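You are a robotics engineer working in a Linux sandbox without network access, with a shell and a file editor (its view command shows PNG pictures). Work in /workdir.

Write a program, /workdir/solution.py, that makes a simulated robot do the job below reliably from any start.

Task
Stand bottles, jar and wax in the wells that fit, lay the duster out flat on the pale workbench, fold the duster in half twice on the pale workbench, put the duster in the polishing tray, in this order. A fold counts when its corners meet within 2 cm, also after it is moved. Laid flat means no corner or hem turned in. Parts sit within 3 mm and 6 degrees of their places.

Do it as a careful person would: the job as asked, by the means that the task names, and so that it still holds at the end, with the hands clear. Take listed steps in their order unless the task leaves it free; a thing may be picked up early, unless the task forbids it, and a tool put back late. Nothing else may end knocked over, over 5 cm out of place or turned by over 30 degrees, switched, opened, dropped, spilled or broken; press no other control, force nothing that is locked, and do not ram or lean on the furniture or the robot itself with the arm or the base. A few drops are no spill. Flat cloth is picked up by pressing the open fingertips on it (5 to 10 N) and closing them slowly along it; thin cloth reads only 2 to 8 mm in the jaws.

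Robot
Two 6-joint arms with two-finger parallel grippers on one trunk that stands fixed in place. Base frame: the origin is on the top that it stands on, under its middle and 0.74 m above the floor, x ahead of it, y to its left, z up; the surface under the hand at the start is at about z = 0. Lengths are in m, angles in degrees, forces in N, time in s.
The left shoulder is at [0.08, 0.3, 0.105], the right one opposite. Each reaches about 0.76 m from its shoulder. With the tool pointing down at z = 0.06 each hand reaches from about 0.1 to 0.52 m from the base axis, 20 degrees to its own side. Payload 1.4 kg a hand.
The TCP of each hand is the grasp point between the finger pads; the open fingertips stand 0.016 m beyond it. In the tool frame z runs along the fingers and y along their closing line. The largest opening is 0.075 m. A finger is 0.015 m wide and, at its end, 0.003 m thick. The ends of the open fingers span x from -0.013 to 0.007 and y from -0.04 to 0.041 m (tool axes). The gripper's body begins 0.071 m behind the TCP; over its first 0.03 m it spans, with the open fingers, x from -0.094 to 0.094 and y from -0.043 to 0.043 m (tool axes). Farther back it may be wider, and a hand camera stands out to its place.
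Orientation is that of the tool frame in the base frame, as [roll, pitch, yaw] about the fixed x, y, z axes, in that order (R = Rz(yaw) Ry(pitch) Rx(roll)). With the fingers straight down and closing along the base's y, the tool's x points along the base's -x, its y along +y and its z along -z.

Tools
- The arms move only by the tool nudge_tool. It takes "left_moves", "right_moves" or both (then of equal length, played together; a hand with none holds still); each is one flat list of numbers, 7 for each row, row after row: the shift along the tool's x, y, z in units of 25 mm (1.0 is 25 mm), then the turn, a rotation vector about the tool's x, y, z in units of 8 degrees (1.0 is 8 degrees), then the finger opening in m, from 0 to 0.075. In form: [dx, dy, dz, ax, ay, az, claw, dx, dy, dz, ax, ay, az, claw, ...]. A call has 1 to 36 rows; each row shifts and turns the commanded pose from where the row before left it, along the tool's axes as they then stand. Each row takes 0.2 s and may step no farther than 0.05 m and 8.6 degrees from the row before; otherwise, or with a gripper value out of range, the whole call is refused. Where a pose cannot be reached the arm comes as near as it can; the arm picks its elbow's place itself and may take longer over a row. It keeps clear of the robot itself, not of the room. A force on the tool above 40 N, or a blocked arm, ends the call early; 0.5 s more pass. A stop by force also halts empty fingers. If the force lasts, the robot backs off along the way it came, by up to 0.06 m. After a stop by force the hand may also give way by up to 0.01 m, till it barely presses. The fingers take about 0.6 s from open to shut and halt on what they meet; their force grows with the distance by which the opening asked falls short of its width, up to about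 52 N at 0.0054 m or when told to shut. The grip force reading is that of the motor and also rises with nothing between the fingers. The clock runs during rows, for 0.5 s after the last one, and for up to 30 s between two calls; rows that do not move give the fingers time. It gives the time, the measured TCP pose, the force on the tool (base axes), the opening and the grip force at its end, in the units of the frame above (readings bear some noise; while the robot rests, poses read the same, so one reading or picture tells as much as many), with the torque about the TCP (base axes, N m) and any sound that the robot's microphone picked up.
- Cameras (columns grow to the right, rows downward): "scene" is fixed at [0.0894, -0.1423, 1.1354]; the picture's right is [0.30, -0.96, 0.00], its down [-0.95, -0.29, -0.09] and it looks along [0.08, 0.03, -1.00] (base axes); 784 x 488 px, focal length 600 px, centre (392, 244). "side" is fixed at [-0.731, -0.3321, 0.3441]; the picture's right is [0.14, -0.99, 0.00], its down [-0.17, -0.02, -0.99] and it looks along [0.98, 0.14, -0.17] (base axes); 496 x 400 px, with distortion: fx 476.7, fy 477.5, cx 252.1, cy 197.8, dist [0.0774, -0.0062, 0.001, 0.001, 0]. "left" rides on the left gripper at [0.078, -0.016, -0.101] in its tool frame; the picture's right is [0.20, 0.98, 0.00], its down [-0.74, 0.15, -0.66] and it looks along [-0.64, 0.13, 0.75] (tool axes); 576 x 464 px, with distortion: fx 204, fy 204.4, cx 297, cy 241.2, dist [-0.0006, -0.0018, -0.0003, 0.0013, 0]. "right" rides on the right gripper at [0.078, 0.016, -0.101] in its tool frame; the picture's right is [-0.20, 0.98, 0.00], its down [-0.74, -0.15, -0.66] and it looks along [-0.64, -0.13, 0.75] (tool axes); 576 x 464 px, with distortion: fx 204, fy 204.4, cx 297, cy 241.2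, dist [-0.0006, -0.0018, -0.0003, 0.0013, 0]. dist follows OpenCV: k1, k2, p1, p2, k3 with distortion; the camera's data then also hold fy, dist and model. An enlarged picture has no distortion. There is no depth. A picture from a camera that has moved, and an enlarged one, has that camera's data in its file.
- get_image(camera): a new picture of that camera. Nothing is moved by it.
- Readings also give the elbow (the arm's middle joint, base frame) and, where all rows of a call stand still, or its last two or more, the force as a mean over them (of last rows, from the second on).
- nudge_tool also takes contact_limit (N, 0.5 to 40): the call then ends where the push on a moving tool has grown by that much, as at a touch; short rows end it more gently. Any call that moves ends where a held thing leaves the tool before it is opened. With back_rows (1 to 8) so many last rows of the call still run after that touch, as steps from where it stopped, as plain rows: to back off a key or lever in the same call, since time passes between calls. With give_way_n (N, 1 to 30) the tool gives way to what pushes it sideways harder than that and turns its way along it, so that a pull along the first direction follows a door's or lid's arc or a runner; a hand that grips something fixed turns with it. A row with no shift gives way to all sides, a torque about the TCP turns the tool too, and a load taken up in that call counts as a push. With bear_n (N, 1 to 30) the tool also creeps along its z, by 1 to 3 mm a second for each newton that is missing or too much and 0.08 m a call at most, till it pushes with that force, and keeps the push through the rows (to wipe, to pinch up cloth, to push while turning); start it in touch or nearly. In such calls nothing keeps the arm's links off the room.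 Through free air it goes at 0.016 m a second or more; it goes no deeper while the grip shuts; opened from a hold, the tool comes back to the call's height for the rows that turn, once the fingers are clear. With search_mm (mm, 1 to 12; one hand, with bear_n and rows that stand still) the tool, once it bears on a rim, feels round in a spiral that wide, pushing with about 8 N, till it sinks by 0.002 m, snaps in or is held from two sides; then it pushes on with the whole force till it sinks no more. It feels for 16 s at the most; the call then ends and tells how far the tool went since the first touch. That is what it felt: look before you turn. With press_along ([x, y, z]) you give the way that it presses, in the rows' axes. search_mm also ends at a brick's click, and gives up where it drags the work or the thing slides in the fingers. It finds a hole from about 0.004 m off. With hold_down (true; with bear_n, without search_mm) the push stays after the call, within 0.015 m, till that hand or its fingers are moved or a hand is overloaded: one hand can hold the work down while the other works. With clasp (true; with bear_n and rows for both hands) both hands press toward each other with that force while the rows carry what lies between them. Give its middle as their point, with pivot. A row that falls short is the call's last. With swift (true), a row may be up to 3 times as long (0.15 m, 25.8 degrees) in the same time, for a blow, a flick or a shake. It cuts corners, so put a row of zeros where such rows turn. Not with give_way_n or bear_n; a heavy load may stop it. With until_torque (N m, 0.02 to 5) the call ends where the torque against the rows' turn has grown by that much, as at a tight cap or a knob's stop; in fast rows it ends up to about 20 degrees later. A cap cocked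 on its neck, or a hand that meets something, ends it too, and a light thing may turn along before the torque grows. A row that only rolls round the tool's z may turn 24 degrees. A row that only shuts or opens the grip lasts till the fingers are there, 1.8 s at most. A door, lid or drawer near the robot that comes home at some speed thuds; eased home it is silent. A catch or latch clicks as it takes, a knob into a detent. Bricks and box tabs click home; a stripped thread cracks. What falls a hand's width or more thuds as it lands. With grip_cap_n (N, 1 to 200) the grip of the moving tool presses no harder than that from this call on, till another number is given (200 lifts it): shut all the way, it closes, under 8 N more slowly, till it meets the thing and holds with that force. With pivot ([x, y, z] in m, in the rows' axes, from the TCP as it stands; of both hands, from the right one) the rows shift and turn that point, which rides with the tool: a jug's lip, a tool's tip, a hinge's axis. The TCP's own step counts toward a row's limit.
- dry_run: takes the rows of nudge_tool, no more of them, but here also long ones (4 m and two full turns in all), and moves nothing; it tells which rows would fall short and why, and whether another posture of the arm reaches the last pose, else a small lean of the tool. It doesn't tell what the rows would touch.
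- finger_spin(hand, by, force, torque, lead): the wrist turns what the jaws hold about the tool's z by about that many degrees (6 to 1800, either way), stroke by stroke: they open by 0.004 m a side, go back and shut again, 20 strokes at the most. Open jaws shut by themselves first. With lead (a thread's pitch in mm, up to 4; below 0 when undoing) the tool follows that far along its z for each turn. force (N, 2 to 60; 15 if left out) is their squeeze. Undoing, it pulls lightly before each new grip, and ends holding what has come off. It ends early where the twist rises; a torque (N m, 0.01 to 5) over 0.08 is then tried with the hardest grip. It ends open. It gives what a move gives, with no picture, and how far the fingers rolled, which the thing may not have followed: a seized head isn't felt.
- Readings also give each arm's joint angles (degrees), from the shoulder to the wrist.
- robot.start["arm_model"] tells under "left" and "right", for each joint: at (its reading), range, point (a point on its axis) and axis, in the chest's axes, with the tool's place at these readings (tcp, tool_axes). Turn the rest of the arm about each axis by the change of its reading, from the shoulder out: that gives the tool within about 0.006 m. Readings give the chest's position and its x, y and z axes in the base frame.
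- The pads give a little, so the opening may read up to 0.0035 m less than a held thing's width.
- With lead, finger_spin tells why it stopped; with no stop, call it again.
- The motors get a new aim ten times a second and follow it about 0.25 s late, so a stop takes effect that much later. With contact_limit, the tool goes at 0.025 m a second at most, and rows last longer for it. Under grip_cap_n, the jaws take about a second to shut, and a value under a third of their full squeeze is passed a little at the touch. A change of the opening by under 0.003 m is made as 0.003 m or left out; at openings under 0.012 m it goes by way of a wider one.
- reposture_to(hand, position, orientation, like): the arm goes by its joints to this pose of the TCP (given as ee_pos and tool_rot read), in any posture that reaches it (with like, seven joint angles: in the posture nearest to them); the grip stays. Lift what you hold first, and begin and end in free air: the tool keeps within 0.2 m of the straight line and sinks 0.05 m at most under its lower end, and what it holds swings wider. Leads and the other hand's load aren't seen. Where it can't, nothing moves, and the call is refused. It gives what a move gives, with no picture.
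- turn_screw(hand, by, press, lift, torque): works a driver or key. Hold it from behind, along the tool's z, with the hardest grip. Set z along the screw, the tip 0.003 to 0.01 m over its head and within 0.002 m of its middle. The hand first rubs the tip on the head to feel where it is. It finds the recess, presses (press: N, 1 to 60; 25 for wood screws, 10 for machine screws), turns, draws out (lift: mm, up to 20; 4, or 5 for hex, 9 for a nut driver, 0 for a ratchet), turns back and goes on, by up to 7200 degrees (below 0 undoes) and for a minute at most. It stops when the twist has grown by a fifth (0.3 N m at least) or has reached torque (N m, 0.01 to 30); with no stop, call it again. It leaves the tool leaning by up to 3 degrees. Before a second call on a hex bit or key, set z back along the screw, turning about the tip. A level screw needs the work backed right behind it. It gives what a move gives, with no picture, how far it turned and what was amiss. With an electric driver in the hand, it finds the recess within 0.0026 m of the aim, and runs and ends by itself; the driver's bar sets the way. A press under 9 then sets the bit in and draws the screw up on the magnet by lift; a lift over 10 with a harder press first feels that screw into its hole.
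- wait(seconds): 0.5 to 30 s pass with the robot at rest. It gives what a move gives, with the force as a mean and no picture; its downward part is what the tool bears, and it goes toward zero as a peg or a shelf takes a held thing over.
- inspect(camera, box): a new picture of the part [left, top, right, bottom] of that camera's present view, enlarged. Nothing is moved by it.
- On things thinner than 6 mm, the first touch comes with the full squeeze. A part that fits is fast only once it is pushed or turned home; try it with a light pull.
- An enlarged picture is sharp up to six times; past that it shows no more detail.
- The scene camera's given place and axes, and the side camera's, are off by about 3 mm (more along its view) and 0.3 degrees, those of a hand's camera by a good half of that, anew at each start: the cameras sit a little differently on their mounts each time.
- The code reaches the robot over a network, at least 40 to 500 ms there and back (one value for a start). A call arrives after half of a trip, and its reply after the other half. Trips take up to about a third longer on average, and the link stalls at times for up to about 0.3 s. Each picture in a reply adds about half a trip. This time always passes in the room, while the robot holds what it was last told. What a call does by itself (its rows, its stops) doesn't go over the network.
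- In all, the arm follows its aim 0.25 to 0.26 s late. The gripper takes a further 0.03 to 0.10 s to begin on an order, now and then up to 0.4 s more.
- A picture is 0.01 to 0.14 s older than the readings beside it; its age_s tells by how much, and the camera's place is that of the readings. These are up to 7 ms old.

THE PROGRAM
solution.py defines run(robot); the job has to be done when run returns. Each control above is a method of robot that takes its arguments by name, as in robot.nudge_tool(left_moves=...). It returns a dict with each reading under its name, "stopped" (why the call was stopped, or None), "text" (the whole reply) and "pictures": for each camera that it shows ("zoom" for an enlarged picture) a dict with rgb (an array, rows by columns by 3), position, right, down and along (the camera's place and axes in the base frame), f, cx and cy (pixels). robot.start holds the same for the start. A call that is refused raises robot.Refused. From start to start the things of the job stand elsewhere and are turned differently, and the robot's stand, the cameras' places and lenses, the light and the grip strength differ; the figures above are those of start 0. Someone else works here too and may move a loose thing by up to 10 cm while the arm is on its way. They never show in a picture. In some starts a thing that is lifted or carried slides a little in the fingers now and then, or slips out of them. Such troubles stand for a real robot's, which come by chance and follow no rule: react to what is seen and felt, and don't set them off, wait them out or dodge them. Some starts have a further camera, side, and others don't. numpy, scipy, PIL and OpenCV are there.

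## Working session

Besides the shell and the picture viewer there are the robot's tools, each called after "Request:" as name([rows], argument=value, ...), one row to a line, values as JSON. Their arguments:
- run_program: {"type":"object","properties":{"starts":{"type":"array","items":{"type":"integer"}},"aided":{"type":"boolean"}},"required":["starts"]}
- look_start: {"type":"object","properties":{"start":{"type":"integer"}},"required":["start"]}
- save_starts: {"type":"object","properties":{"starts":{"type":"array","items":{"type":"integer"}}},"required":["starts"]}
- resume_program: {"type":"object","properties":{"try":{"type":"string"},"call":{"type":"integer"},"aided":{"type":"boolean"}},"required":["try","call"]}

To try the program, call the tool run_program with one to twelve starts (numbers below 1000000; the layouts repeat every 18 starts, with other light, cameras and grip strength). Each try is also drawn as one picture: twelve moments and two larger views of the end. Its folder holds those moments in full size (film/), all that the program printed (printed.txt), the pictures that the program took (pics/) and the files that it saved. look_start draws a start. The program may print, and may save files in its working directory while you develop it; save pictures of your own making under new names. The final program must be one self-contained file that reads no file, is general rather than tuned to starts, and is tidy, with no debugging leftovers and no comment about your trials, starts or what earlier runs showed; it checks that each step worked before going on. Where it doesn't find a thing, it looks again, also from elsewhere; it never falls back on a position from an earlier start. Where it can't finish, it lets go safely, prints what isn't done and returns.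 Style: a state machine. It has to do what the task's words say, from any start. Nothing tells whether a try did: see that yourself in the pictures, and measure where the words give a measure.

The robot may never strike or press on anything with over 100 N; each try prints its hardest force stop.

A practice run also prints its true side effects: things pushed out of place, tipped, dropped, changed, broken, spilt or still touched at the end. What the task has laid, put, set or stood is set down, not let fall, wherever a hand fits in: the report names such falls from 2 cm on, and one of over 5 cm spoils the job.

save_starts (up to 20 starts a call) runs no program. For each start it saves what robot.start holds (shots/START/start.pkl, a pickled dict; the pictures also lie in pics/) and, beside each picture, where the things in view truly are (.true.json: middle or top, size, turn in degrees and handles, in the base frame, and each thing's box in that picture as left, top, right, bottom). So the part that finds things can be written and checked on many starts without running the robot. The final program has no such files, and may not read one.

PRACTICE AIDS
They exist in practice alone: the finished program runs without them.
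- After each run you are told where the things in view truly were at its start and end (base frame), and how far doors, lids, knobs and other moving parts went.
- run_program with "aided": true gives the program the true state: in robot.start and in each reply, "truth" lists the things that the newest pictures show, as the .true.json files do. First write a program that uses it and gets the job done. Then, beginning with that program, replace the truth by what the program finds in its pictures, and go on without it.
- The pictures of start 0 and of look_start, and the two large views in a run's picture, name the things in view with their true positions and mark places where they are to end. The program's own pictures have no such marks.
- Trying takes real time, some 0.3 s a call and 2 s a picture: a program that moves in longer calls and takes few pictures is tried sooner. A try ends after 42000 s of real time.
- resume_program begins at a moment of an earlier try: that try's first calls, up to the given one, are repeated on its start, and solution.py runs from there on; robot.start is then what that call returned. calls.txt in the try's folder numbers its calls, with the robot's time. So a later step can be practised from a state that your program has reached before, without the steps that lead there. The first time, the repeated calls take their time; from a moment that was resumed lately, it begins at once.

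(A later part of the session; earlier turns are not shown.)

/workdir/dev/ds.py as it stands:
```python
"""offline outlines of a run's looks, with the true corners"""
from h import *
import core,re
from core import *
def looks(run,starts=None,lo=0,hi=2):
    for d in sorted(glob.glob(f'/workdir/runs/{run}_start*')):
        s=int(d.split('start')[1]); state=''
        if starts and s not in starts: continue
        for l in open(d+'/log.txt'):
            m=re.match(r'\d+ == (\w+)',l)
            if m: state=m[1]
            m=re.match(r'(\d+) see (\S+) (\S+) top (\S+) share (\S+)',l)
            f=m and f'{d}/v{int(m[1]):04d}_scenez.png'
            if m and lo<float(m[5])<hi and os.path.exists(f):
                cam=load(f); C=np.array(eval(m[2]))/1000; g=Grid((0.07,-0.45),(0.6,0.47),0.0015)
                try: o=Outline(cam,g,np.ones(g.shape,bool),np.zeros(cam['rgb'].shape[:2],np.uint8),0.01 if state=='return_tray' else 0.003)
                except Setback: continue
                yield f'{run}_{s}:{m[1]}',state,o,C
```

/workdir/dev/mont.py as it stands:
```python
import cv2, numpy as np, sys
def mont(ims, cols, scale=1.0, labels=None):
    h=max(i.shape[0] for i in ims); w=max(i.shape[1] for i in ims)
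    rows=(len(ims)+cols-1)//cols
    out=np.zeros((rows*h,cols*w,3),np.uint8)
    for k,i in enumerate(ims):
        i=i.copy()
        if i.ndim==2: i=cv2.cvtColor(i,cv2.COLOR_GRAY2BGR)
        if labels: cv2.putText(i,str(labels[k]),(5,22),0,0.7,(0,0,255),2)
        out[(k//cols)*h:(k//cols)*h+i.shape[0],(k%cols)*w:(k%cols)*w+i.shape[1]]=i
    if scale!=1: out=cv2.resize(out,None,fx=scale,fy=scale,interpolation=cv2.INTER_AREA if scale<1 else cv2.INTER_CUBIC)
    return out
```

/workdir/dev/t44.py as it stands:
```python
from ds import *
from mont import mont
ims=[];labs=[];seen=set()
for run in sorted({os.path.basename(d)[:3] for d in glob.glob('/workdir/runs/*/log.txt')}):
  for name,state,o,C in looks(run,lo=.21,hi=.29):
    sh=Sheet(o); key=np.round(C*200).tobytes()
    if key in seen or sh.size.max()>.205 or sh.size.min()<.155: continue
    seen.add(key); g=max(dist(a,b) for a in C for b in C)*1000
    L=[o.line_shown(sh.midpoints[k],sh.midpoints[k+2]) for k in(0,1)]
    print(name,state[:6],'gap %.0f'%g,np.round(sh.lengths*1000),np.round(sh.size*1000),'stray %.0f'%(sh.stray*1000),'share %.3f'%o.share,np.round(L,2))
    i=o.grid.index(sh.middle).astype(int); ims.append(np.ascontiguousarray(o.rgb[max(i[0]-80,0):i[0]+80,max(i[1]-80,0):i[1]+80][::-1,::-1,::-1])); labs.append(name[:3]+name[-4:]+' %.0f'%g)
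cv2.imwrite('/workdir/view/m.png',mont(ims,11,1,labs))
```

View /workdir/view/m.png

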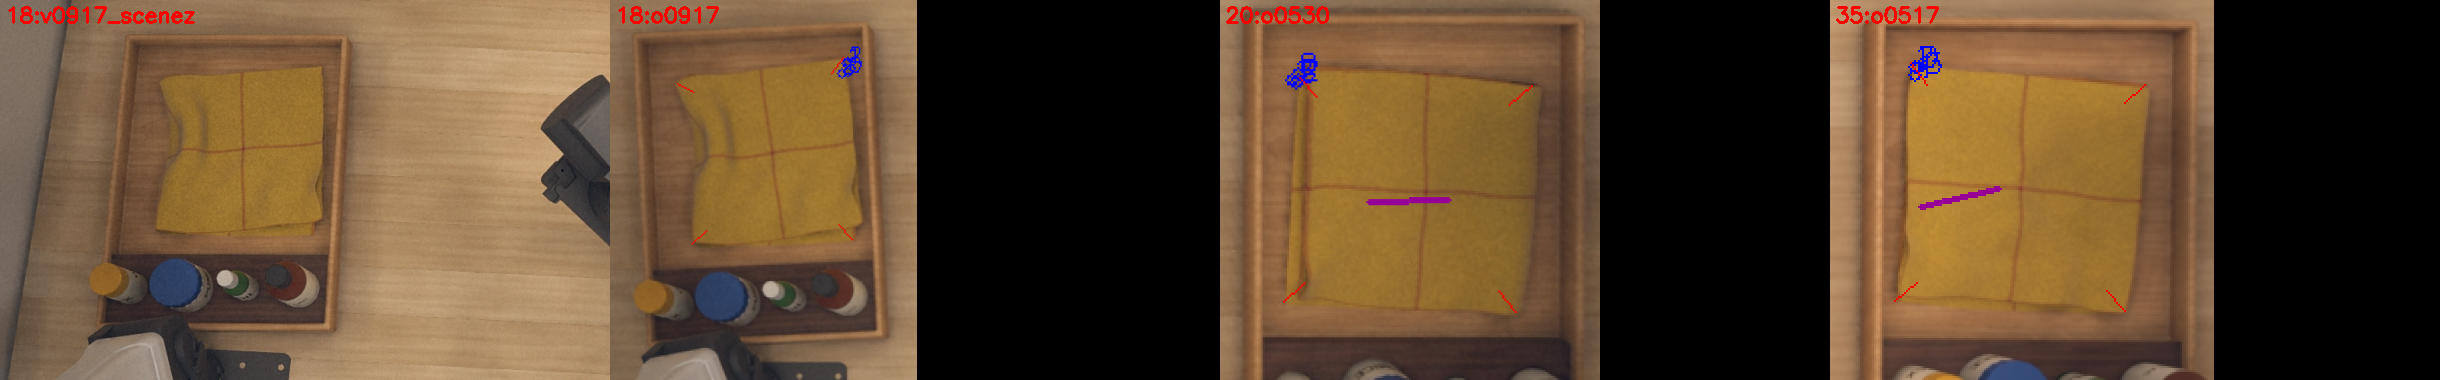

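```bash
cd /workdir; sed -i "s#os.path.basename(d)\[:3\]#d.split('/')[3][:3]#" dev/t44.py; timeout 550 dev/py dev/t44.py
```

```text
084_9:177 spread gap 122 [173. 158. 184. 172.] [204. 198.] stray 47 share 0.234 [0.44 0.4 ]
085_0:347 bring_ gap 35 [174. 179. 177. 173.] [181. 181.] stray 7 share 0.247 [1. 1.]
085_0:355 bring_ gap 35 [176. 178. 179. 174.] [181. 181.] stray 8 share 0.248 [1. 1.]
085_3:362 bring_ gap 36 [178. 192. 174. 178.] [191. 181.] stray 19 share 0.253 [1. 1.]
085_3:391 spread gap 76 [184. 168. 205. 185.] [191. 203.] stray 18 share 0.272 [0.49 0.81]
085_9:374 bring_ gap 26 [174. 172. 176. 191.] [189. 177.] stray 17 share 0.252 [1. 1.]
085_9:382 bring_ gap 24 [172. 175. 191. 174.] [177. 189.] stray 16 share 0.252 [1. 1.]
085_9:563 bring_ gap 52 [174. 184. 196. 170.] [195. 196.] stray 22 share 0.261 [1. 1.]
089_9:381  gap 19 [169. 174. 184. 174.] [177. 183.] stray 9 share 0.243 [1. 1.]
090_9:394 bring_ gap 20 [180. 191. 161. 173.] [188. 179.] stray 13 share 0.244 [1. 1.]
090_9:402 bring_ gap 21 [180. 194. 153. 174.] [192. 175.] stray 12 share 0.241 [1. 1.]
091_9:379 bring_ gap 43 [172. 192. 183. 169.] [188. 181.] stray 17 share 0.252 [1. 1.]
092_9:378 bring_ gap 21 [176. 171. 178. 180.] [180. 180.] stray 8 share 0.249 [1. 1.]
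092_9:438 return gap 9 [174. 177. 181. 179.] [181. 182.] stray 4 share 0.253 [1. 1.]
092_9:455 return gap 9 [175. 176. 181. 178.] [180. 182.] stray 4 share 0.252 [1. 1.]
094_0:646 bring_ gap 64 [180. 202. 177. 165.] [199. 181.] stray 27 share 0.252 [1. 1.]
094_14:461 bring_ gap 26 [167. 179. 187. 175.] [181. 189.] stray 9 share 0.251 [1. 1.]
094_14:513 return gap 30 [172. 164. 196. 193.] [193. 193.] stray 15 share 0.259 [1. 1.]
094_14:530 fetch_ gap 30 [160. 199. 195. 170.] [195. 192.] stray 18 share 0.258 [1. 1.]
094_14:759 bring_ gap 46 [169. 205. 197. 192.] [203. 197.] stray 19 share 0.283 [0.94 0.55]
094_2:520 bring_ gap 49 [174. 173. 192. 175.] [183. 194.] stray 18 share 0.253 [1. 1.]
094_3:325 bring_ gap 29 [175. 167. 188. 184.] [183. 190.] stray 14 share 0.252 [1. 1.]
094_3:532 bring_ gap 51 [171. 206. 180. 175.] [204. 178.] stray 28 share 0.261 [1.   0.97]
094_3:796 bring_ gap 29 [167. 180. 189. 173.] [180. 188.] stray 7 share 0.251 [1. 1.]
094_3:841 return gap 29 [170. 196. 189. 174.] [193. 186.] stray 16 share 0.262 [1. 1.]
094_5:538 bring_ gap 56 [172. 173. 208. 184.] [187. 202.] stray 31 share 0.259 [0.46 0.96]
097_9:383  gap 51 [173. 200. 178. 195.] [201. 179.] stray 14 share 0.273 [1. 1.]
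099_9:380  gap 22 [168. 175. 184. 177.] [177. 181.] stray 12 share 0.246 [1. 1.]
102_9:380  gap 62 [195. 197. 175. 155.] [194. 193.] stray 35 share 0.251 [1.   0.78]
106_9:433  gap 39 [176. 194. 207. 150.] [183. 203.] stray 14 share 0.259 [0.98 0.92]
108_9:392 bring_ gap 212 [172. 177. 182. 174.] [178. 183.] stray 10 share 0.248 [0.84 1.  ]
111_9:448  gap 33 [166. 176. 186. 175.] [178. 185.] stray 5 share 0.247 [1. 1.]
112_9:417 bring_ gap 32 [175. 190. 183. 162.] [188. 183.] stray 8 share 0.250 [1. 1.]
113_9:419 bring_ gap 24 [177. 174. 175. 174.] [177. 179.] stray 3 share 0.245 [1. 1.]
114_9:412 bring_ gap 227 [177. 190. 175. 177.] [191. 179.] stray 5 share 0.257 [0.54 0.78]
117_9:392 bring_ gap 18 [176. 178. 174. 173.] [179. 177.] stray 4 share 0.247 [1. 1.]
117_9:402 bring_ gap 18 [175. 179. 175. 173.] [180. 177.] stray 4 share 0.247 [1. 1.]
117_9:464 return gap 28 [168. 169. 179. 182.] [180. 178.] stray 9 share 0.241 [1.   0.97]
117_9:479 return gap 26 [169. 171. 179. 180.] [179. 179.] stray 8 share 0.241 [1.   0.99]
118_9:439 return gap 22 [164. 167. 177. 181.] [178. 181.] stray 9 share 0.236 [1. 1.]
119_9:414 stow_d gap 18 [176. 180. 175. 173.] [181. 177.] stray 4 share 0.248 [1. 1.]
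119_9:425 stow_d gap 17 [176. 179. 174. 174.] [180. 178.] stray 3 share 0.248 [1. 1.]
120_20:391 stow_d gap 22 [175. 178. 181. 176.] [180. 183.] stray 3 share 0.252 [1. 1.]
120_20:399 stow_d gap 22 [174. 178. 181. 175.] [180. 183.] stray 3 share 0.251 [1. 1.]
120_20:428 stow_d gap 27 [166. 179. 184. 174.] [181. 182.] stray 9 share 0.246 [1.   0.95]
120_20:455 stow_d gap 31 [175. 167. 176. 183.] [183. 180.] stray 5 share 0.246 [0.97 1.  ]
120_20:463 stow_d gap 30 [174. 167. 178. 184.] [184. 180.] stray 6 share 0.247 [0.94 1.  ]
120_20:490 stow_d gap 41 [168. 183. 185. 158.] [180. 184.] stray 11 share 0.239 [1.  0.5]
120_20:518 return gap 56 [161. 165. 202. 185.] [182. 195.] stray 14 share 0.247 [0.56 1.  ]
120_21:402 stow_d gap 26 [177. 174. 174. 176.] [178. 180.] stray 3 share 0.247 [1. 1.]
120_21:411 stow_d gap 26 [178. 174. 174. 176.] [178. 180.] stray 4 share 0.247 [1. 1.]
120_21:439 return gap 23 [165. 171. 162. 176.] [181. 168.] stray 8 share 0.228 [1. 1.]
120_25:581 stow_d gap 28 [176. 192. 176. 168.] [189. 180.] stray 17 share 0.251 [0.97 1.  ]
120_26:476 stow_d gap 8 [177. 175. 181. 176.] [178. 182.] stray 4 share 0.252 [1. 1.]
120_26:486 stow_d gap 9 [176. 176. 180. 176.] [178. 181.] stray 5 share 0.251 [1. 1.]
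120_26:513 return gap 35 [164. 193. 191. 162.] [191. 187.] stray 18 share 0.248 [1.   0.83]
120_28:688 stow_d gap 237 [177. 182. 180. 177.] [188. 182.] stray 8 share 0.258 [1.   0.96]
120_28:698 stow_d gap 237 [177. 181. 178. 176.] [186. 180.] stray 9 share 0.254 [1.   0.97]
120_28:729 return gap 240 [167. 185. 182. 195.] [204. 182.] stray 17 share 0.260 [1. 1.]
124_9:411  gap 18 [174. 179. 174. 174.] [178. 177.] stray 4 share 0.246 [1. 1.]
124_9:436  gap 20 [169. 154. 177. 159.] [164. 176.] stray 9 share 0.218 [1.   0.93]
124_9:462 stow_d gap 24 [172. 158. 176. 155.] [167. 177.] stray 8 share 0.219 [1.   0.78]
126_9:415  gap 23 [175. 171. 176. 179.] [180. 177.] stray 4 share 0.246 [1. 1.]
126_9:422  gap 24 [174. 172. 175. 180.] [180. 177.] stray 5 share 0.247 [1. 1.]
133_9:410  gap 18 [175. 179. 176. 173.] [180. 175.] stray 4 share 0.247 [1. 1.]
134_9:410 stow_d gap 18 [176. 180. 176. 173.] [178. 175.] stray 5 share 0.248 [1. 1.]
143_18:876 stow_d gap 13 [188. 180. 179. 167.] [178. 188.] stray 5 share 0.254 [1. 1.]
143_18:884 stow_d gap 12 [188. 180. 178. 167.] [179. 189.] stray 5 share 0.253 [1. 1.]
143_18:917 return gap 14 [177. 190. 147. 176.] [188. 177.] stray 27 share 0.237 [1. 1.]
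143_20:214 spread gap 215 [186. 180. 181. 184.] [201. 201.] stray 73 share 0.226 [0.46 0.47]
143_20:486 stow_d gap 11 [177. 175. 177. 178.] [179. 182.] stray 7 share 0.250 [1. 1.]
143_20:496 stow_d gap 11 [175. 174. 179. 179.] [179. 181.] stray 8 share 0.250 [1. 1.]
143_20:530 fetch_ gap 7 [171. 175. 179. 176.] [179. 178.] stray 7 share 0.245 [1. 1.]
143_21:584 stow_d gap 200 [177. 181. 175. 174.] [184. 179.] stray 7 share 0.250 [0.44 0.52]
143_21:595 stow_d gap 199 [173. 177. 181. 174.] [179. 183.] stray 7 share 0.249 [0.5  0.44]
143_21:630 fetch_ gap 183 [176. 163. 177. 175.] [175. 180.] stray 7 share 0.237 [0.44 0.39]
143_35:472 stow_d gap 14 [178. 177. 174. 167.] [178. 180.] stray 5 share 0.242 [1.  0.7]
143_35:482 stow_d gap 13 [167. 177. 178. 174.] [178. 177.] stray 5 share 0.241 [0.93 1.  ]
143_35:517 fetch_ gap 9 [174. 181. 181. 175.] [182. 182.] stray 5 share 0.252 [1. 1.]
```

View /workdir/view/m.png

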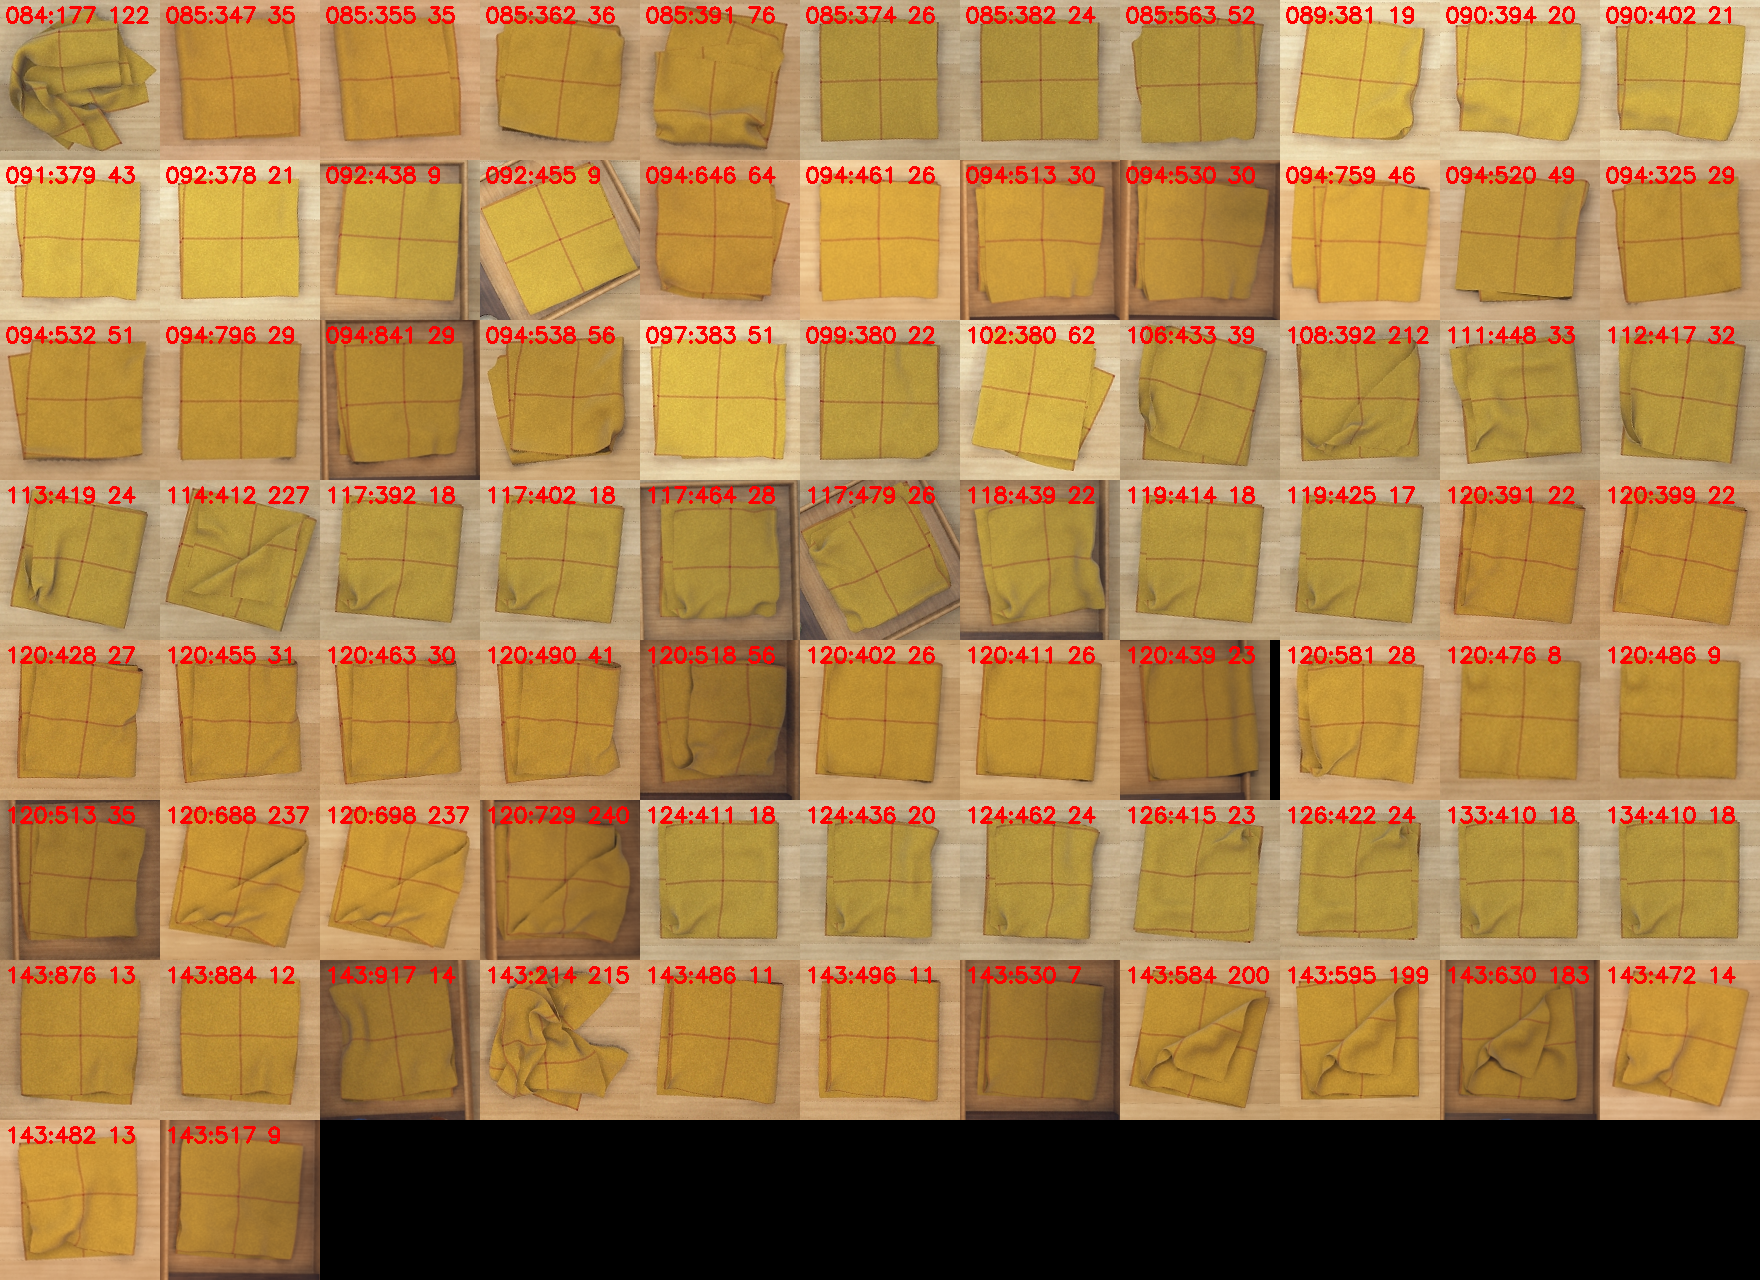

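```bash
cd /workdir; wc -l parts/*.py; cat parts/60_cloth.py
```

```text
   162 parts/10_base.py
   275 parts/20_arm.py
   336 parts/30_tray.py
   248 parts/40_room.py
   123 parts/50_slide.py
   176 parts/55_wells.py
   219 parts/60_cloth.py
   206 parts/70_hands.py
   220 parts/80_spread.py
   382 parts/85_fold.py
   160 parts/90_job.py
  2507 total

# ------------------------------------------------------------ seeing the duster

SIDE = 0.356


class Tip:
    """A pointed place of the duster's outline, with the directions of its two flanks."""

    def __init__(self, index, place, rays):
        self.index, self.place, self.rays = index, place, rays
        self.inward = heading(rays[0] + rays[1])
        self.angle = abs(wrap(heading(rays[0]) - heading(rays[1])))


class Stretch:
    """A fairly straight part of the outline between two tips, and how well it lies along the weave."""

    def __init__(self, ends, outward, bulge, along_weave):
        self.ends, self.outward, self.bulge, self.along_weave = ends, outward, bulge, along_weave
        self.length = dist(ends[0].place, ends[1].place)
        self.middle = (ends[0].place + ends[1].place) / 2
        self.merit = (min(self.length, 0.34) / 0.1 + 2 * along_weave - bulge / 0.02
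                      - sum(abs(tip.angle - 90) for tip in ends) / 60 - max(self.length - 0.37, 0) / 0.03)


class Outline:
    """The duster as one picture shows it, laid out on the bench."""

    def __init__(self, cam, grid, searched, blocked, level=0.003):
        self.grid, places = grid, grid.places()
        self.rgb, seen = grid.picture(cam, level)
        self.seen = seen & (sample(blocked, project(cam, np.dstack([places, 0 * seen]))) == 0)
        cloth = (yellower_than_wood(self.rgb, self.seen) > 0.23) & seen & searched
        labels, _ = ndimage.label(ndimage.binary_opening(cloth, iterations=2))
        self.mask = ndimage.binary_fill_holes(labels == 1 + np.argmax(np.bincount(labels.ravel(), minlength=2)[1:]))
        self.share = self.mask.sum() * grid.cell ** 2 / SIDE ** 2
        if self.share < 0.015:
            raise Setback("the duster is not to be seen")
        contour = max(cv2.findContours(self.mask.astype(np.uint8), cv2.RETR_EXTERNAL, cv2.CHAIN_APPROX_NONE)[0], key=len)
        self.rim = grid.place(contour[:, 0, ::-1])
        self.cells = places[self.mask]
        self.middle = self.cells.mean(0)
        self.depth = ndimage.distance_transform_edt(self.mask) * grid.cell
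        self.clear = ndimage.binary_erosion(self.seen, iterations=int(0.008 / grid.cell))
        self.in_view = grid.read(self.clear, self.rim)

    def tips(self):
        """The outline's pointed places that lie in plain view."""
        disc = np.hypot(*(np.indices((41, 41)) - 20)) * self.grid.cell < 0.025
        angles = 360 * self.grid.read(cv2.filter2D(self.mask.astype(np.float32), -1, disc / disc.sum()), self.rim) - 8
        tips = []
        for k in np.flatnonzero((angles == ndimage.minimum_filter1d(angles, 31, mode="wrap")) & (angles < 145) & self.in_view):
            flanks = [self.rim[(k + way * np.arange(5, 28)) % len(self.rim)] for way in (1, -1)]
            middles = [flank.mean(0) for flank in flanks]
            rays = [np.linalg.svd(flank - middle)[2][0] for flank, middle in zip(flanks, middles)]
            rays = [ray * np.sign(ray @ (middle - self.rim[k])) for ray, middle in zip(rays, middles)]
            apex = middles[0] + rays[0] * np.linalg.lstsq(np.transpose(rays), middles[1] - middles[0], rcond=None)[0][0]
            if all(dist(self.rim[k], tip.place) > 0.015 for tip in tips):
                tips.append(Tip(k, apex if dist(apex, self.rim[k]) < 0.007 else self.rim[k], rays))
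        return tips

    def weave(self):
        """For each cell, the strength of the red check line through it times e to the 4i(its heading)."""
        red = tints(self.rgb, 1.2)[1]
        xx, xy, yy = (cv2.Sobel(red, cv2.CV_32F, 2 - k, k, ksize=5) for k in (2, 1, 0))
        bend = (xx - yy + 2j * xy)[self.mask]
        strength = np.minimum(abs(bend), np.maximum(-(xx + yy)[self.mask], 0)) * (self.depth[self.mask] > 0.006)
        return np.maximum(strength - 2 * np.median(abs(bend)), 0) * np.exp(2j * np.angle(bend))

    def stretches(self):
        weave, found = self.weave(), []
        for a, b in itertools.permutations(self.tips(), 2):
            along, length = unit(b.place - a.place), dist(a.place, b.place)
            across = np.array([-along[1], along[0]])
            bulge = abs((np.roll(self.rim, -a.index, 0)[:(b.index - a.index) % len(self.rim) + 1] - a.place) @ across).max()
            if length > 0.11 and bulge < 0.06:
                run, depth = ((self.cells - a.place) @ np.column_stack([along, across])).T
                lines = weave[(run > 0) & (run < length) & (abs(depth) < 0.06)]
                match = (lines.sum() * np.exp(-4j * np.radians(heading(along)))).real / (abs(lines).sum() + 1e-9)
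                found.append(Stretch((a, b), across * np.sign((a.place - self.middle) @ across), bulge, match))
        return found

    def redness(self, places):
        return sample(tints(self.rgb, 0.8)[1], self.grid.index(places)[..., ::-1] + 0.5)

    def on_check_line(self, place, along):
        """The place moved sideways onto the red line that runs near it for some way along a direction."""
        offsets, across = np.arange(-0.014, 0.0141, 0.0005), toward(heading(along) + 90)
        places = place + offsets[:, None, None] * across + np.linspace(-0.005, 0.025, 15)[:, None] * along
        return place + offsets[self.redness(places).mean(1).argmax()] * across

    def line_shown(self, a, b):
        """The share of the way from a to b that one unbroken red line follows closely."""
        offsets = np.outer(np.arange(-0.018, 0.0181, 0.001), toward(heading(b - a) + 90))
        redness = self.redness(a + np.linspace(0.12, 0.88, 48)[:, None, None] * (b - a) + offsets)
        ridge = redness - ndimage.median_filter(redness, (1, 15))
        best = np.zeros(len(offsets))
        for row in np.clip(ridge / np.percentile(ridge.max(1), 70) * 5 - 1.5, 0, 1):
            best = ndimage.maximum_filter1d(best, 3) + row
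        return best.max() / len(ridge)

    def edge_from(self, place, inward):
        """Where the cloth begins on a line through a place near its edge."""
        line = place + np.arange(-0.02, 0.03, 0.001)[:, None] * inward
        return line[self.grid.read(self.mask, line).argmax()]

    def spot(self, tip, yaw, width):
        """The place nearest to a tip where both open fingers come down on cloth, or None."""
        near = self.cells[np.linalg.norm(self.cells - tip.place, axis=1) < 0.06]
        soles = np.array([side * width / 2 * toward(yaw + 90) + end * 0.005 * toward(yaw) for side in (-1, 1) for end in (-1, 1)])
        near = near[self.grid.read(self.depth, near[:, None] + soles).min(1) > 0.008]
        return near[np.linalg.norm(near - tip.place, axis=1).argmin()] if len(near) else None


def crossing(*lines):
    """Where two lines cross, each fitted to some points of a rim."""
    sides = []
    for points in lines:
        dx, dy, x, y = cv2.fitLine((1000 * points).astype(np.float32), cv2.DIST_L1, 0, 0.01, 0.01).ravel()
        sides.append(vec(-dy, dx, (dy * x - dx * y) / 1000))
    x, y, scale = np.cross(*sides)
    return vec(x, y) / (scale or 1e-9)


class Sheet:
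    """The four-sided figure that fits an outline best, and how far the outline strays from it."""

    def __init__(self, outline):
        self.rim = rim = outline.rim[outline.in_view] if outline.in_view.any() else outline.rim
        box = cv2.minAreaRect(rim.astype(np.float32))
        self.size, corners = np.array(box[1]), cv2.boxPoints(box).astype(float)
        for _ in range(2):
            sides = [self.beside(a, b, 0.08 * dist(a, b), 0.92 * dist(a, b)) for a, b in zip(corners, np.roll(corners, -1, 0))]
            corners = np.array([crossing(sides[k - 1], sides[k]) for k in range(4)])
        self.corners, following = corners, np.roll(corners, -1, 0)
        self.lengths = np.linalg.norm(following - corners, axis=1)
        self.midpoints, self.middle = (corners + following) / 2, corners.mean(0)
        border = corners + (following - corners) * np.linspace(0, 1, 100)[:, None, None]
        gaps = np.linalg.norm(border[:, :, None] - rim, axis=3)
        missing = gaps.min(2) * outline.grid.read(outline.clear, border)
        self.stray, self.side_gap = max(gaps.min((0, 1)).max(), missing.max()), missing[17:83].max()
        self.shown = outline.in_view.mean()

    def beside(self, a, b, first, last):
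        """The rim's points beside a part of the line from a to b."""
        run, off = (self.rim - a) @ unit(b - a), (self.rim - a) @ toward(heading(b - a) + 90)
        near = self.rim[(run > first) & (run < last) & (abs(off) < 0.04)]
        return near if len(near) > 10 else np.array([a, b])

    def points(self):
        """For each corner, the point in which its two flanks would meet, and by how much the cloth falls short of that."""
        points = [crossing(*(self.beside(self.corners[k], self.corners[k - j], 0.032, 0.085) for j in (1, 3))) for k in range(4)]
        return [(point, np.linalg.norm(self.rim - point, axis=1).min()) for point in points]

    def ends(self, way):
        """The midpoints of the two opposite sides that lie hindmost and foremost in a direction."""
        k = np.argmin(self.midpoints @ way)
        return self.midpoints[k], self.midpoints[k - 2]

    def fits(self, long, short, under, over, stray):
        """Whether it is a rectangle of these sides, within so much under and over, and the outline keeps to it."""
        excess = np.sort(self.lengths) - [short, short, long, long]
        return bool(excess.min() > -under and excess.max() < over and self.stray < stray)


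def outline_in(room, cam, low, high, cell=0.0015, level=0.003):
    """The outline of the duster within a rectangle of the bench, or None."""
    grid = Grid(low, high, cell)
    cells = np.dstack([grid.places(), np.full(grid.shape, level)]).reshape(-1, 3)
    behind = [hidden_by(cells, cam["position"], t.foot, t.radius + 0.007, t.height + 0.004) for t in room.tray.containers]
    searched = ((cells[:, 0] < room.front + 0.04) & ~np.any(behind, 0)).reshape(grid.shape)
    blocked = room.arm_mask(cam) if cam["position"][2] > OVERHEAD else finger_mask(cam["rgb"])
    try:
        return Outline(cam, grid, searched, blocked, level)
    except Setback:
        return None


def search_duster(room):
    """The duster's rough outline, sought over all the bench: from above, past the arms, then with the hand cameras."""
    rig, bench = room.rig, ((-0.1, -0.9), (0.75, 0.9), 0.004, 0.015)

    def views():
        yield rig.picture("scene")
        room.clear_view(np.vstack([patch((0.1, y - 0.15), (0.45, y + 0.15)) for y in (-0.55, 0.55)]))
        yield rig.picture("scene")
        for y, arm in itertools.product((0.55, 0.1), rig.arms):
            yield look_at(room, arm, patch((0.1, arm.side * y - 0.15), (0.45, arm.side * y + 0.15)))

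    for cam in views():
        outline = outline_in(room, cam, *bench)
        if outline:
            return outline
    raise Setback("the duster is not to be seen")


def see_duster(room, low, high, level=0.003, enough=1.0):
    """The duster's outline, or enough of it, from an enlarged picture of where it should lie, or else of where it is found."""
    rig, low, high, points = room.rig, vec(low), vec(high), patch(low, high)
    for _ in range(3):
        room.clear_view(points)
        cam = rig.close_up("scene", rig.scene, patch(low - 0.03, high + 0.03))
        room.survey(cam)
        outline = outline_in(room, cam, low - 0.03, high + 0.03, level=level)
        if outline and outline.in_view.mean() >= enough:
            return outline
        rim = (outline or search_duster(room)).rim
        low, high = rim.min(0) - 0.04, rim.max(0) + 0.04
        points = np.column_stack([rim + 0.15 * (rim - rim.mean(0)), np.zeros(len(rim))])[::len(rim) // 60 + 1]
        if outline and not in_picture(rig.scene, project(rig.scene, points)).all():
            break
    arm = rig.arms[0 if rim[:, 1].mean() > 0 else 1]
    other = outline_in(room, look_at(room, arm, patch(low, high)), low - 0.03, high + 0.03, level=level)
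    if other and (other.in_view.mean() >= enough or not outline):
        return other
    if not outline:
        raise Setback("the duster is not to be seen")
    return outline
```

```bash
cd /workdir; cat parts/80_spread.py
```

```text
# --------------------------------------------------------- spreading the duster

PINCH, TAUT, NEAR_HEM, HANGING = 0.05, 0.37, 0.145, (0.43, 0.42)


def bar(middle, z, span, yaws, turn=0.0, leans=(0, 0)):
    """A station for both hands, a span apart on a line that is turned from the y axis."""
    return [vec(middle + side * span / 2 * toward(90 + turn), z, yaw + turn, lean)
            for side, yaw, lean in zip((1, -1), yaws, leans)]


class Pair:
    """Two pinches and the way on which they lift the cloth until it hangs across the robot's front."""

    def __init__(self, pinches, turn, centre_y):
        self.pinches, self.turn, self.centre_y, self.by_hem = pinches, turn, centre_y, bool(pinches[0].step)
        self.yaws = [pinch.yaw - turn for pinch in pinches]
        line = pinches[0].end - pinches[1].end
        self.span = np.linalg.norm(line) - 0.004
        middle, goal, slant = pinches[1].end + line / 2, vec(0.37, centre_y), wrap(heading(line) - 90)
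        self.lift = [bar(middle + (goal - middle) * t, 0.06 + 0.2 * t, self.span, [y + (turn - slant) * (1 - t) for y in self.yaws],
                         slant * (1 - t), [pinch.lean * (1 - t) for pinch in pinches]) for t in np.linspace(0, 1, 5)]

    def at(self, x, z):
        """The station at a distance and height; held by its hem, the cloth hangs down farther."""
        return bar(vec(x, self.centre_y), z + 0.024 * (self.by_hem and z > 0.2), self.span, self.yaws)


class Spreader:
    """Gets the duster flat by lifting it again and again by two tips of its outline and laying it out."""

    def __init__(self, hands):
        self.hands, self.room, self.rig = hands, hands.room, hands.rig
        self.random = np.random.default_rng(0)
        self.centre_y = 0.03 * self.room.open_side
        self.laid_outward, self.wiped = False, []

    def tip_pinches(self, arm, outline, tip, turn):
        """The pinches that an arm can make at a tip, each with its cost."""
        options = []
        for yaw, cost in ((-90, 0), (-45, 0.5), (0, 0.7), (45, 1.2)):
            yaw = turn + arm.side * yaw
            spot, closing = outline.spot(tip, yaw, PINCH), toward(yaw + 90)
            if spot is not None:
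                drift = PINCH / 2 * np.clip(2 * closing @ toward(tip.inward), -1, 1) * closing
                options += [(cost + abs(pinch.lean) / 30 + dist(spot, tip.place) / 0.02, pinch)
                            for pinch in self.hands.pinches(arm, spot, yaw, PINCH, drift)]
        return options

    def hem_pinches(self, outline, stretch):
        """The turn of a whole hem that faces the robot and the pinches that take it by its edge, if there are such."""
        turn, pinches = heading(-stretch.outward), []
        if stretch.length < 0.31 or abs(turn) > 30 or stretch.along_weave < 0.4 or stretch.bulge > 0.03:
            return []
        for arm, tip in zip(self.rig.arms, sorted(stretch.ends, key=lambda tip: -tip.place[1])):
            for place in tip.place - arm.side * np.outer((0.016, 0.022, 0.028), toward(turn + 90)):
                if outline.grid.read(outline.depth, place + HEM_DEPTH * toward(turn)) > 0.012:
                    break
            with contextlib.suppress(Setback):
                pinches.append(self.hands.hem_pinch(arm, outline, place, toward(turn), turn - 90 * arm.side, 1))
        return [(-9, turn, *pinches)] if len(pinches) == 2 and all(map(self.hands.can_make, pinches)) else []

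    def plan_pair(self, outline, stretch):
        """The best way for the two hands to take a stretch by its ends, or None."""
        hands, options = self.hands, self.hem_pinches(outline, stretch) if self.laid_outward else []
        for tips in (stretch.ends, stretch.ends[::-1]):
            turn = wrap(heading(tips[0].place - tips[1].place) - 90)
            if abs(turn) < 110:
                choices = [self.tip_pinches(arm, outline, tip, turn) for arm, tip in zip(self.rig.arms, tips)]
                cost = abs(turn) / 45 + 2 * (outline.share > 0.8) * (stretch.outward @ toward(turn) > 0)
                options += [(a + b + cost, turn, left, right) for (a, left), (b, right) in itertools.product(*choices)]
        options = (option for option in sorted(options, key=lambda option: option[0]) if hands.apart(option[2:]))
        for _, turn, *pinches in itertools.islice(options, 4):
            pair = Pair(pinches, turn, self.centre_y)
            try:
                hands.course(self.rig.arms, [[vec(p.end, 0.01, p.yaw, p.lean) for p in pinches], *pair.lift,
                                             *(pair.at(*station) for station in (HANGING, *self.inward_way(), (0.24, 0.03)))])
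                return pair
            except Setback:
                continue
        return None

    def corner_wipe(self, outline):
        """The stroke that skims outward over a curled corner of the otherwise flat duster, or None."""
        sheet = Sheet(outline)
        if outline.share < 0.92 or sheet.side_gap > 0.015 or sheet.corner_gaps.max() > 0.032:
            return None
        for corner, gap in zip(sheet.corners, sheet.corner_gaps):
            if gap > 0.008 and sum(dist(corner, place) < 0.04 for place in self.wiped) < 2:
                arm, out, run = self.rig.arms[int(corner[1] < sheet.middle[1])], unit(corner - sheet.middle), 0.035 + 2 * gap
                strokes = [pinch for turn in (0, 45, -45, 90, -90) for pinch in self.hands.pinches(
                    arm, corner - (run + 0.006) * out, arm.bearing(corner) + turn, 0.0, run * out)]
                if strokes:
                    return min(strokes, key=lambda stroke: abs(stroke.lean))
        return None

    def wipe(self, stroke):
        """Skim a fingertip along the stroke, just above the cloth, and press down at its end."""
        self.wiped.append(stroke.end)
        self.hands.come_down([stroke])
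        stroke.arm.settle(*stroke.pose(0.006))
        stroke.arm.follow([stroke.pose(0.006, 1)], step=0.006)
        self.hands.press([stroke], [1] * 8, None, 3)
        self.rig.rise([stroke.arm], 0.04)

    def step(self, outline):
        """Wipe a curled corner flat, or else lift and lay the duster once, in the way that promises most."""
        def merit(stretch):
            return stretch.merit - 2 * self.laid_outward * stretch.outward[0] + self.random.normal(0, 0.2)

        stroke = self.corner_wipe(outline)
        if stroke:
            return self.wipe(stroke)
        self.wiped = []
        for stretch in sorted(outline.stretches(), key=merit, reverse=True)[:10]:
            pair = self.plan_pair(outline, stretch)
            if pair:
                self.laid_outward = False
                flipped = stretch.outward @ toward(pair.turn) > 0
                self.hands.take(pair.pinches)
                self.hang(pair)
                if flipped and outline.share > 0.7 and pair.span > 0.28:
                    return self.lay_outward(pair)
                return self.lay_inward(pair, not flipped and pair.span > 0.26)
        self.laid_outward = False
        return self.toss(outline)

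    def hang(self, pair):
        """Lift the cloth, draw it taut between the hands, and shake it out."""
        hands, arms = self.hands, self.rig.arms
        hands.carry(arms, [*pair.lift, pair.at(*HANGING)])
        reached = pair.span
        while reached > pair.span - 0.015 and pair.span < TAUT:
            pair.span += 0.025
            hands.carry(arms, [pair.at(*HANGING)])
            reached = dist(arms[0].tip(), arms[1].tip())
        pair.span = min(reached + 0.004, TAUT)
        hands.carry(arms, [pair.at(*HANGING)])
        hands.shake(arms, 3)

    def lay_outward(self, pair):
        """Lay the cloth away from the robot, which leaves its free hem flat and near."""
        end = min(self.room.front - 0.04, 0.56)
        stations = (0.29, 0.36), (0.28, 0.325), (0.42, 0.25), (end, 0.1), (end, 0.02)
        self.hands.carry(self.rig.arms, [pair.at(*station) for station in stations])
        self.hands.let_go(self.rig.arms)
        self.laid_outward = True

    def inward_way(self):
        """Stations (x, z) on which the cloth comes toward the robot over the bench's edge, if there is one."""
        front = self.room.front
        if front > 0.64:
            return (0.63, 0.36), (0.63, 0.325), (0.42, 0.21)
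        return (front + 0.06, 0.35), (front + 0.07, 0.2), (front - 0.05, 0.1), (front - 0.15, 0.06)

    def lay_inward(self, pair, gently):
        """Draw the cloth toward the robot, which opens what is folded under."""
        hands, arms, end = self.hands, self.rig.arms, NEAR_HEM + PINCH + 0.008
        hands.carry(arms, [pair.at(*station) for station in (*self.inward_way(), (end + 0.07, 0.045))])
        landing = gently and hands.together(*(
            hands.pinches(arm, at[:2] - drift, at[3], pinch.width, drift) for arm, at, pinch in zip(arms, pair.at(end, 0), pair.pinches)
            for drift in [(rot_z(-pair.turn) @ pinch.drift)[:2]]))
        if landing:
            self.land(landing, pair.by_hem)
        else:
            hands.carry(arms, [pair.at(end, 0.015)])
            hands.let_go(arms)

    def land(self, pinches, by_hem):
        """Set held corners down so that they point the right way, unroll them, and draw the hem straight."""
        rig, arms = self.rig, self.rig.arms

        def pose(pinch, back, z, tilt):
            poses = ((vec(pinch.end + [back, 0], z) - R @ FINGERTIP, R) for R in (rot_y(t) @ pinch.R for t in range(tilt, -1, -4)))
            return next((pose for pose in poses if slack(pinch.arm.joints_for(*pose)) > 2), pinch.pose(z, 1))

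        tilt = 0 if by_hem else 28
        stations = (0.022, 0.035, tilt), (0.012, 0.01, tilt), (0, 0.007, 0)
        self.hands.run(arms, lines(arms, [[pose(pinch, *station) for pinch in pinches] for station in stations], 0.01, 5))
        self.hands.undo(pinches)
        rig.follow(arms, [[(p + [-0.015, arm.side * 0.008, 0], R) for arm in arms for p, R in [arm.aimed()]]], step=0.005,
                   bear_n=5, press_along=downward(pinches))
        rig.rise(arms, 0.04)
        overhang = NEAR_HEM + SIDE + 0.008 + 0.02 * by_hem - self.room.front
        if overhang > 0.004:
            self.draw_in(vec(-overhang, -0.4 * overhang * self.room.open_side))

    def draw_in(self, way):
        """Slide the flat cloth toward the robot, where the bench is too short for it."""
        both = self.hands.together(*(
            [pinch for yaw in (0, -45, -90) for pinch in self.hands.pinches(
                arm, vec(NEAR_HEM + 0.05, self.centre_y + arm.side * 0.12), arm.side * yaw, 0.04, way)] for arm in self.rig.arms))
        if both:
            self.hands.push(both)

    def toss(self, outline):
        """Lift the duster with one hand, shake it out, and lay it down between the arms."""
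        hands, side = self.hands, 1 if outline.middle[1] > -0.1 * self.room.open_side else -1
        arm = self.rig.arms[side < 0]
        room_for_fingers = np.minimum(outline.depth[outline.mask], 0.03) + np.minimum(self.room.grid.read(self.room.clutter_gap, outline.cells), 0.1) / 3
        merits = room_for_fingers + self.random.uniform(0, 0.006, len(outline.cells))
        pinches = (pinch for spot in outline.cells[np.argsort(-merits)[:4000:40]] for turn in (0, 45, -45, 90, -90)
                   for pinch in hands.pinches(arm, spot, arm.bearing(spot) + turn, 0.06))
        pinch = next(pinches, None)
        if pinch is None:
            raise Setback("no place on the duster is within reach")
        hands.take([pinch])
        roll, start = pinch.yaw - arm.bearing(pinch.spot), pinch.spot
        raised = arm.axis[:2] + max(arm.radius(start), 0.3) * toward(arm.bearing(start))

        def station(place, z):
            return [vec(place, z, arm.bearing(place) + roll, 0)]

        swing = [arm.axis[:2] + 0.42 * toward(angle) for angle in np.linspace(arm.bearing(start), -50 * side, 5)]
        hands.carry([arm], [[vec(start, 0.12, pinch.yaw, pinch.lean)], station(raised, 0.33), *(station(place, 0.55) for place in swing)])
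        hands.shake([arm], 3)
        hands.carry([arm], [station(vec(0.33, self.centre_y + y * side), z) for y, z in ((-0.12, 0.5), (-0.11, 0.3), (0.14, 0.03))])
        hands.let_go([arm])
```

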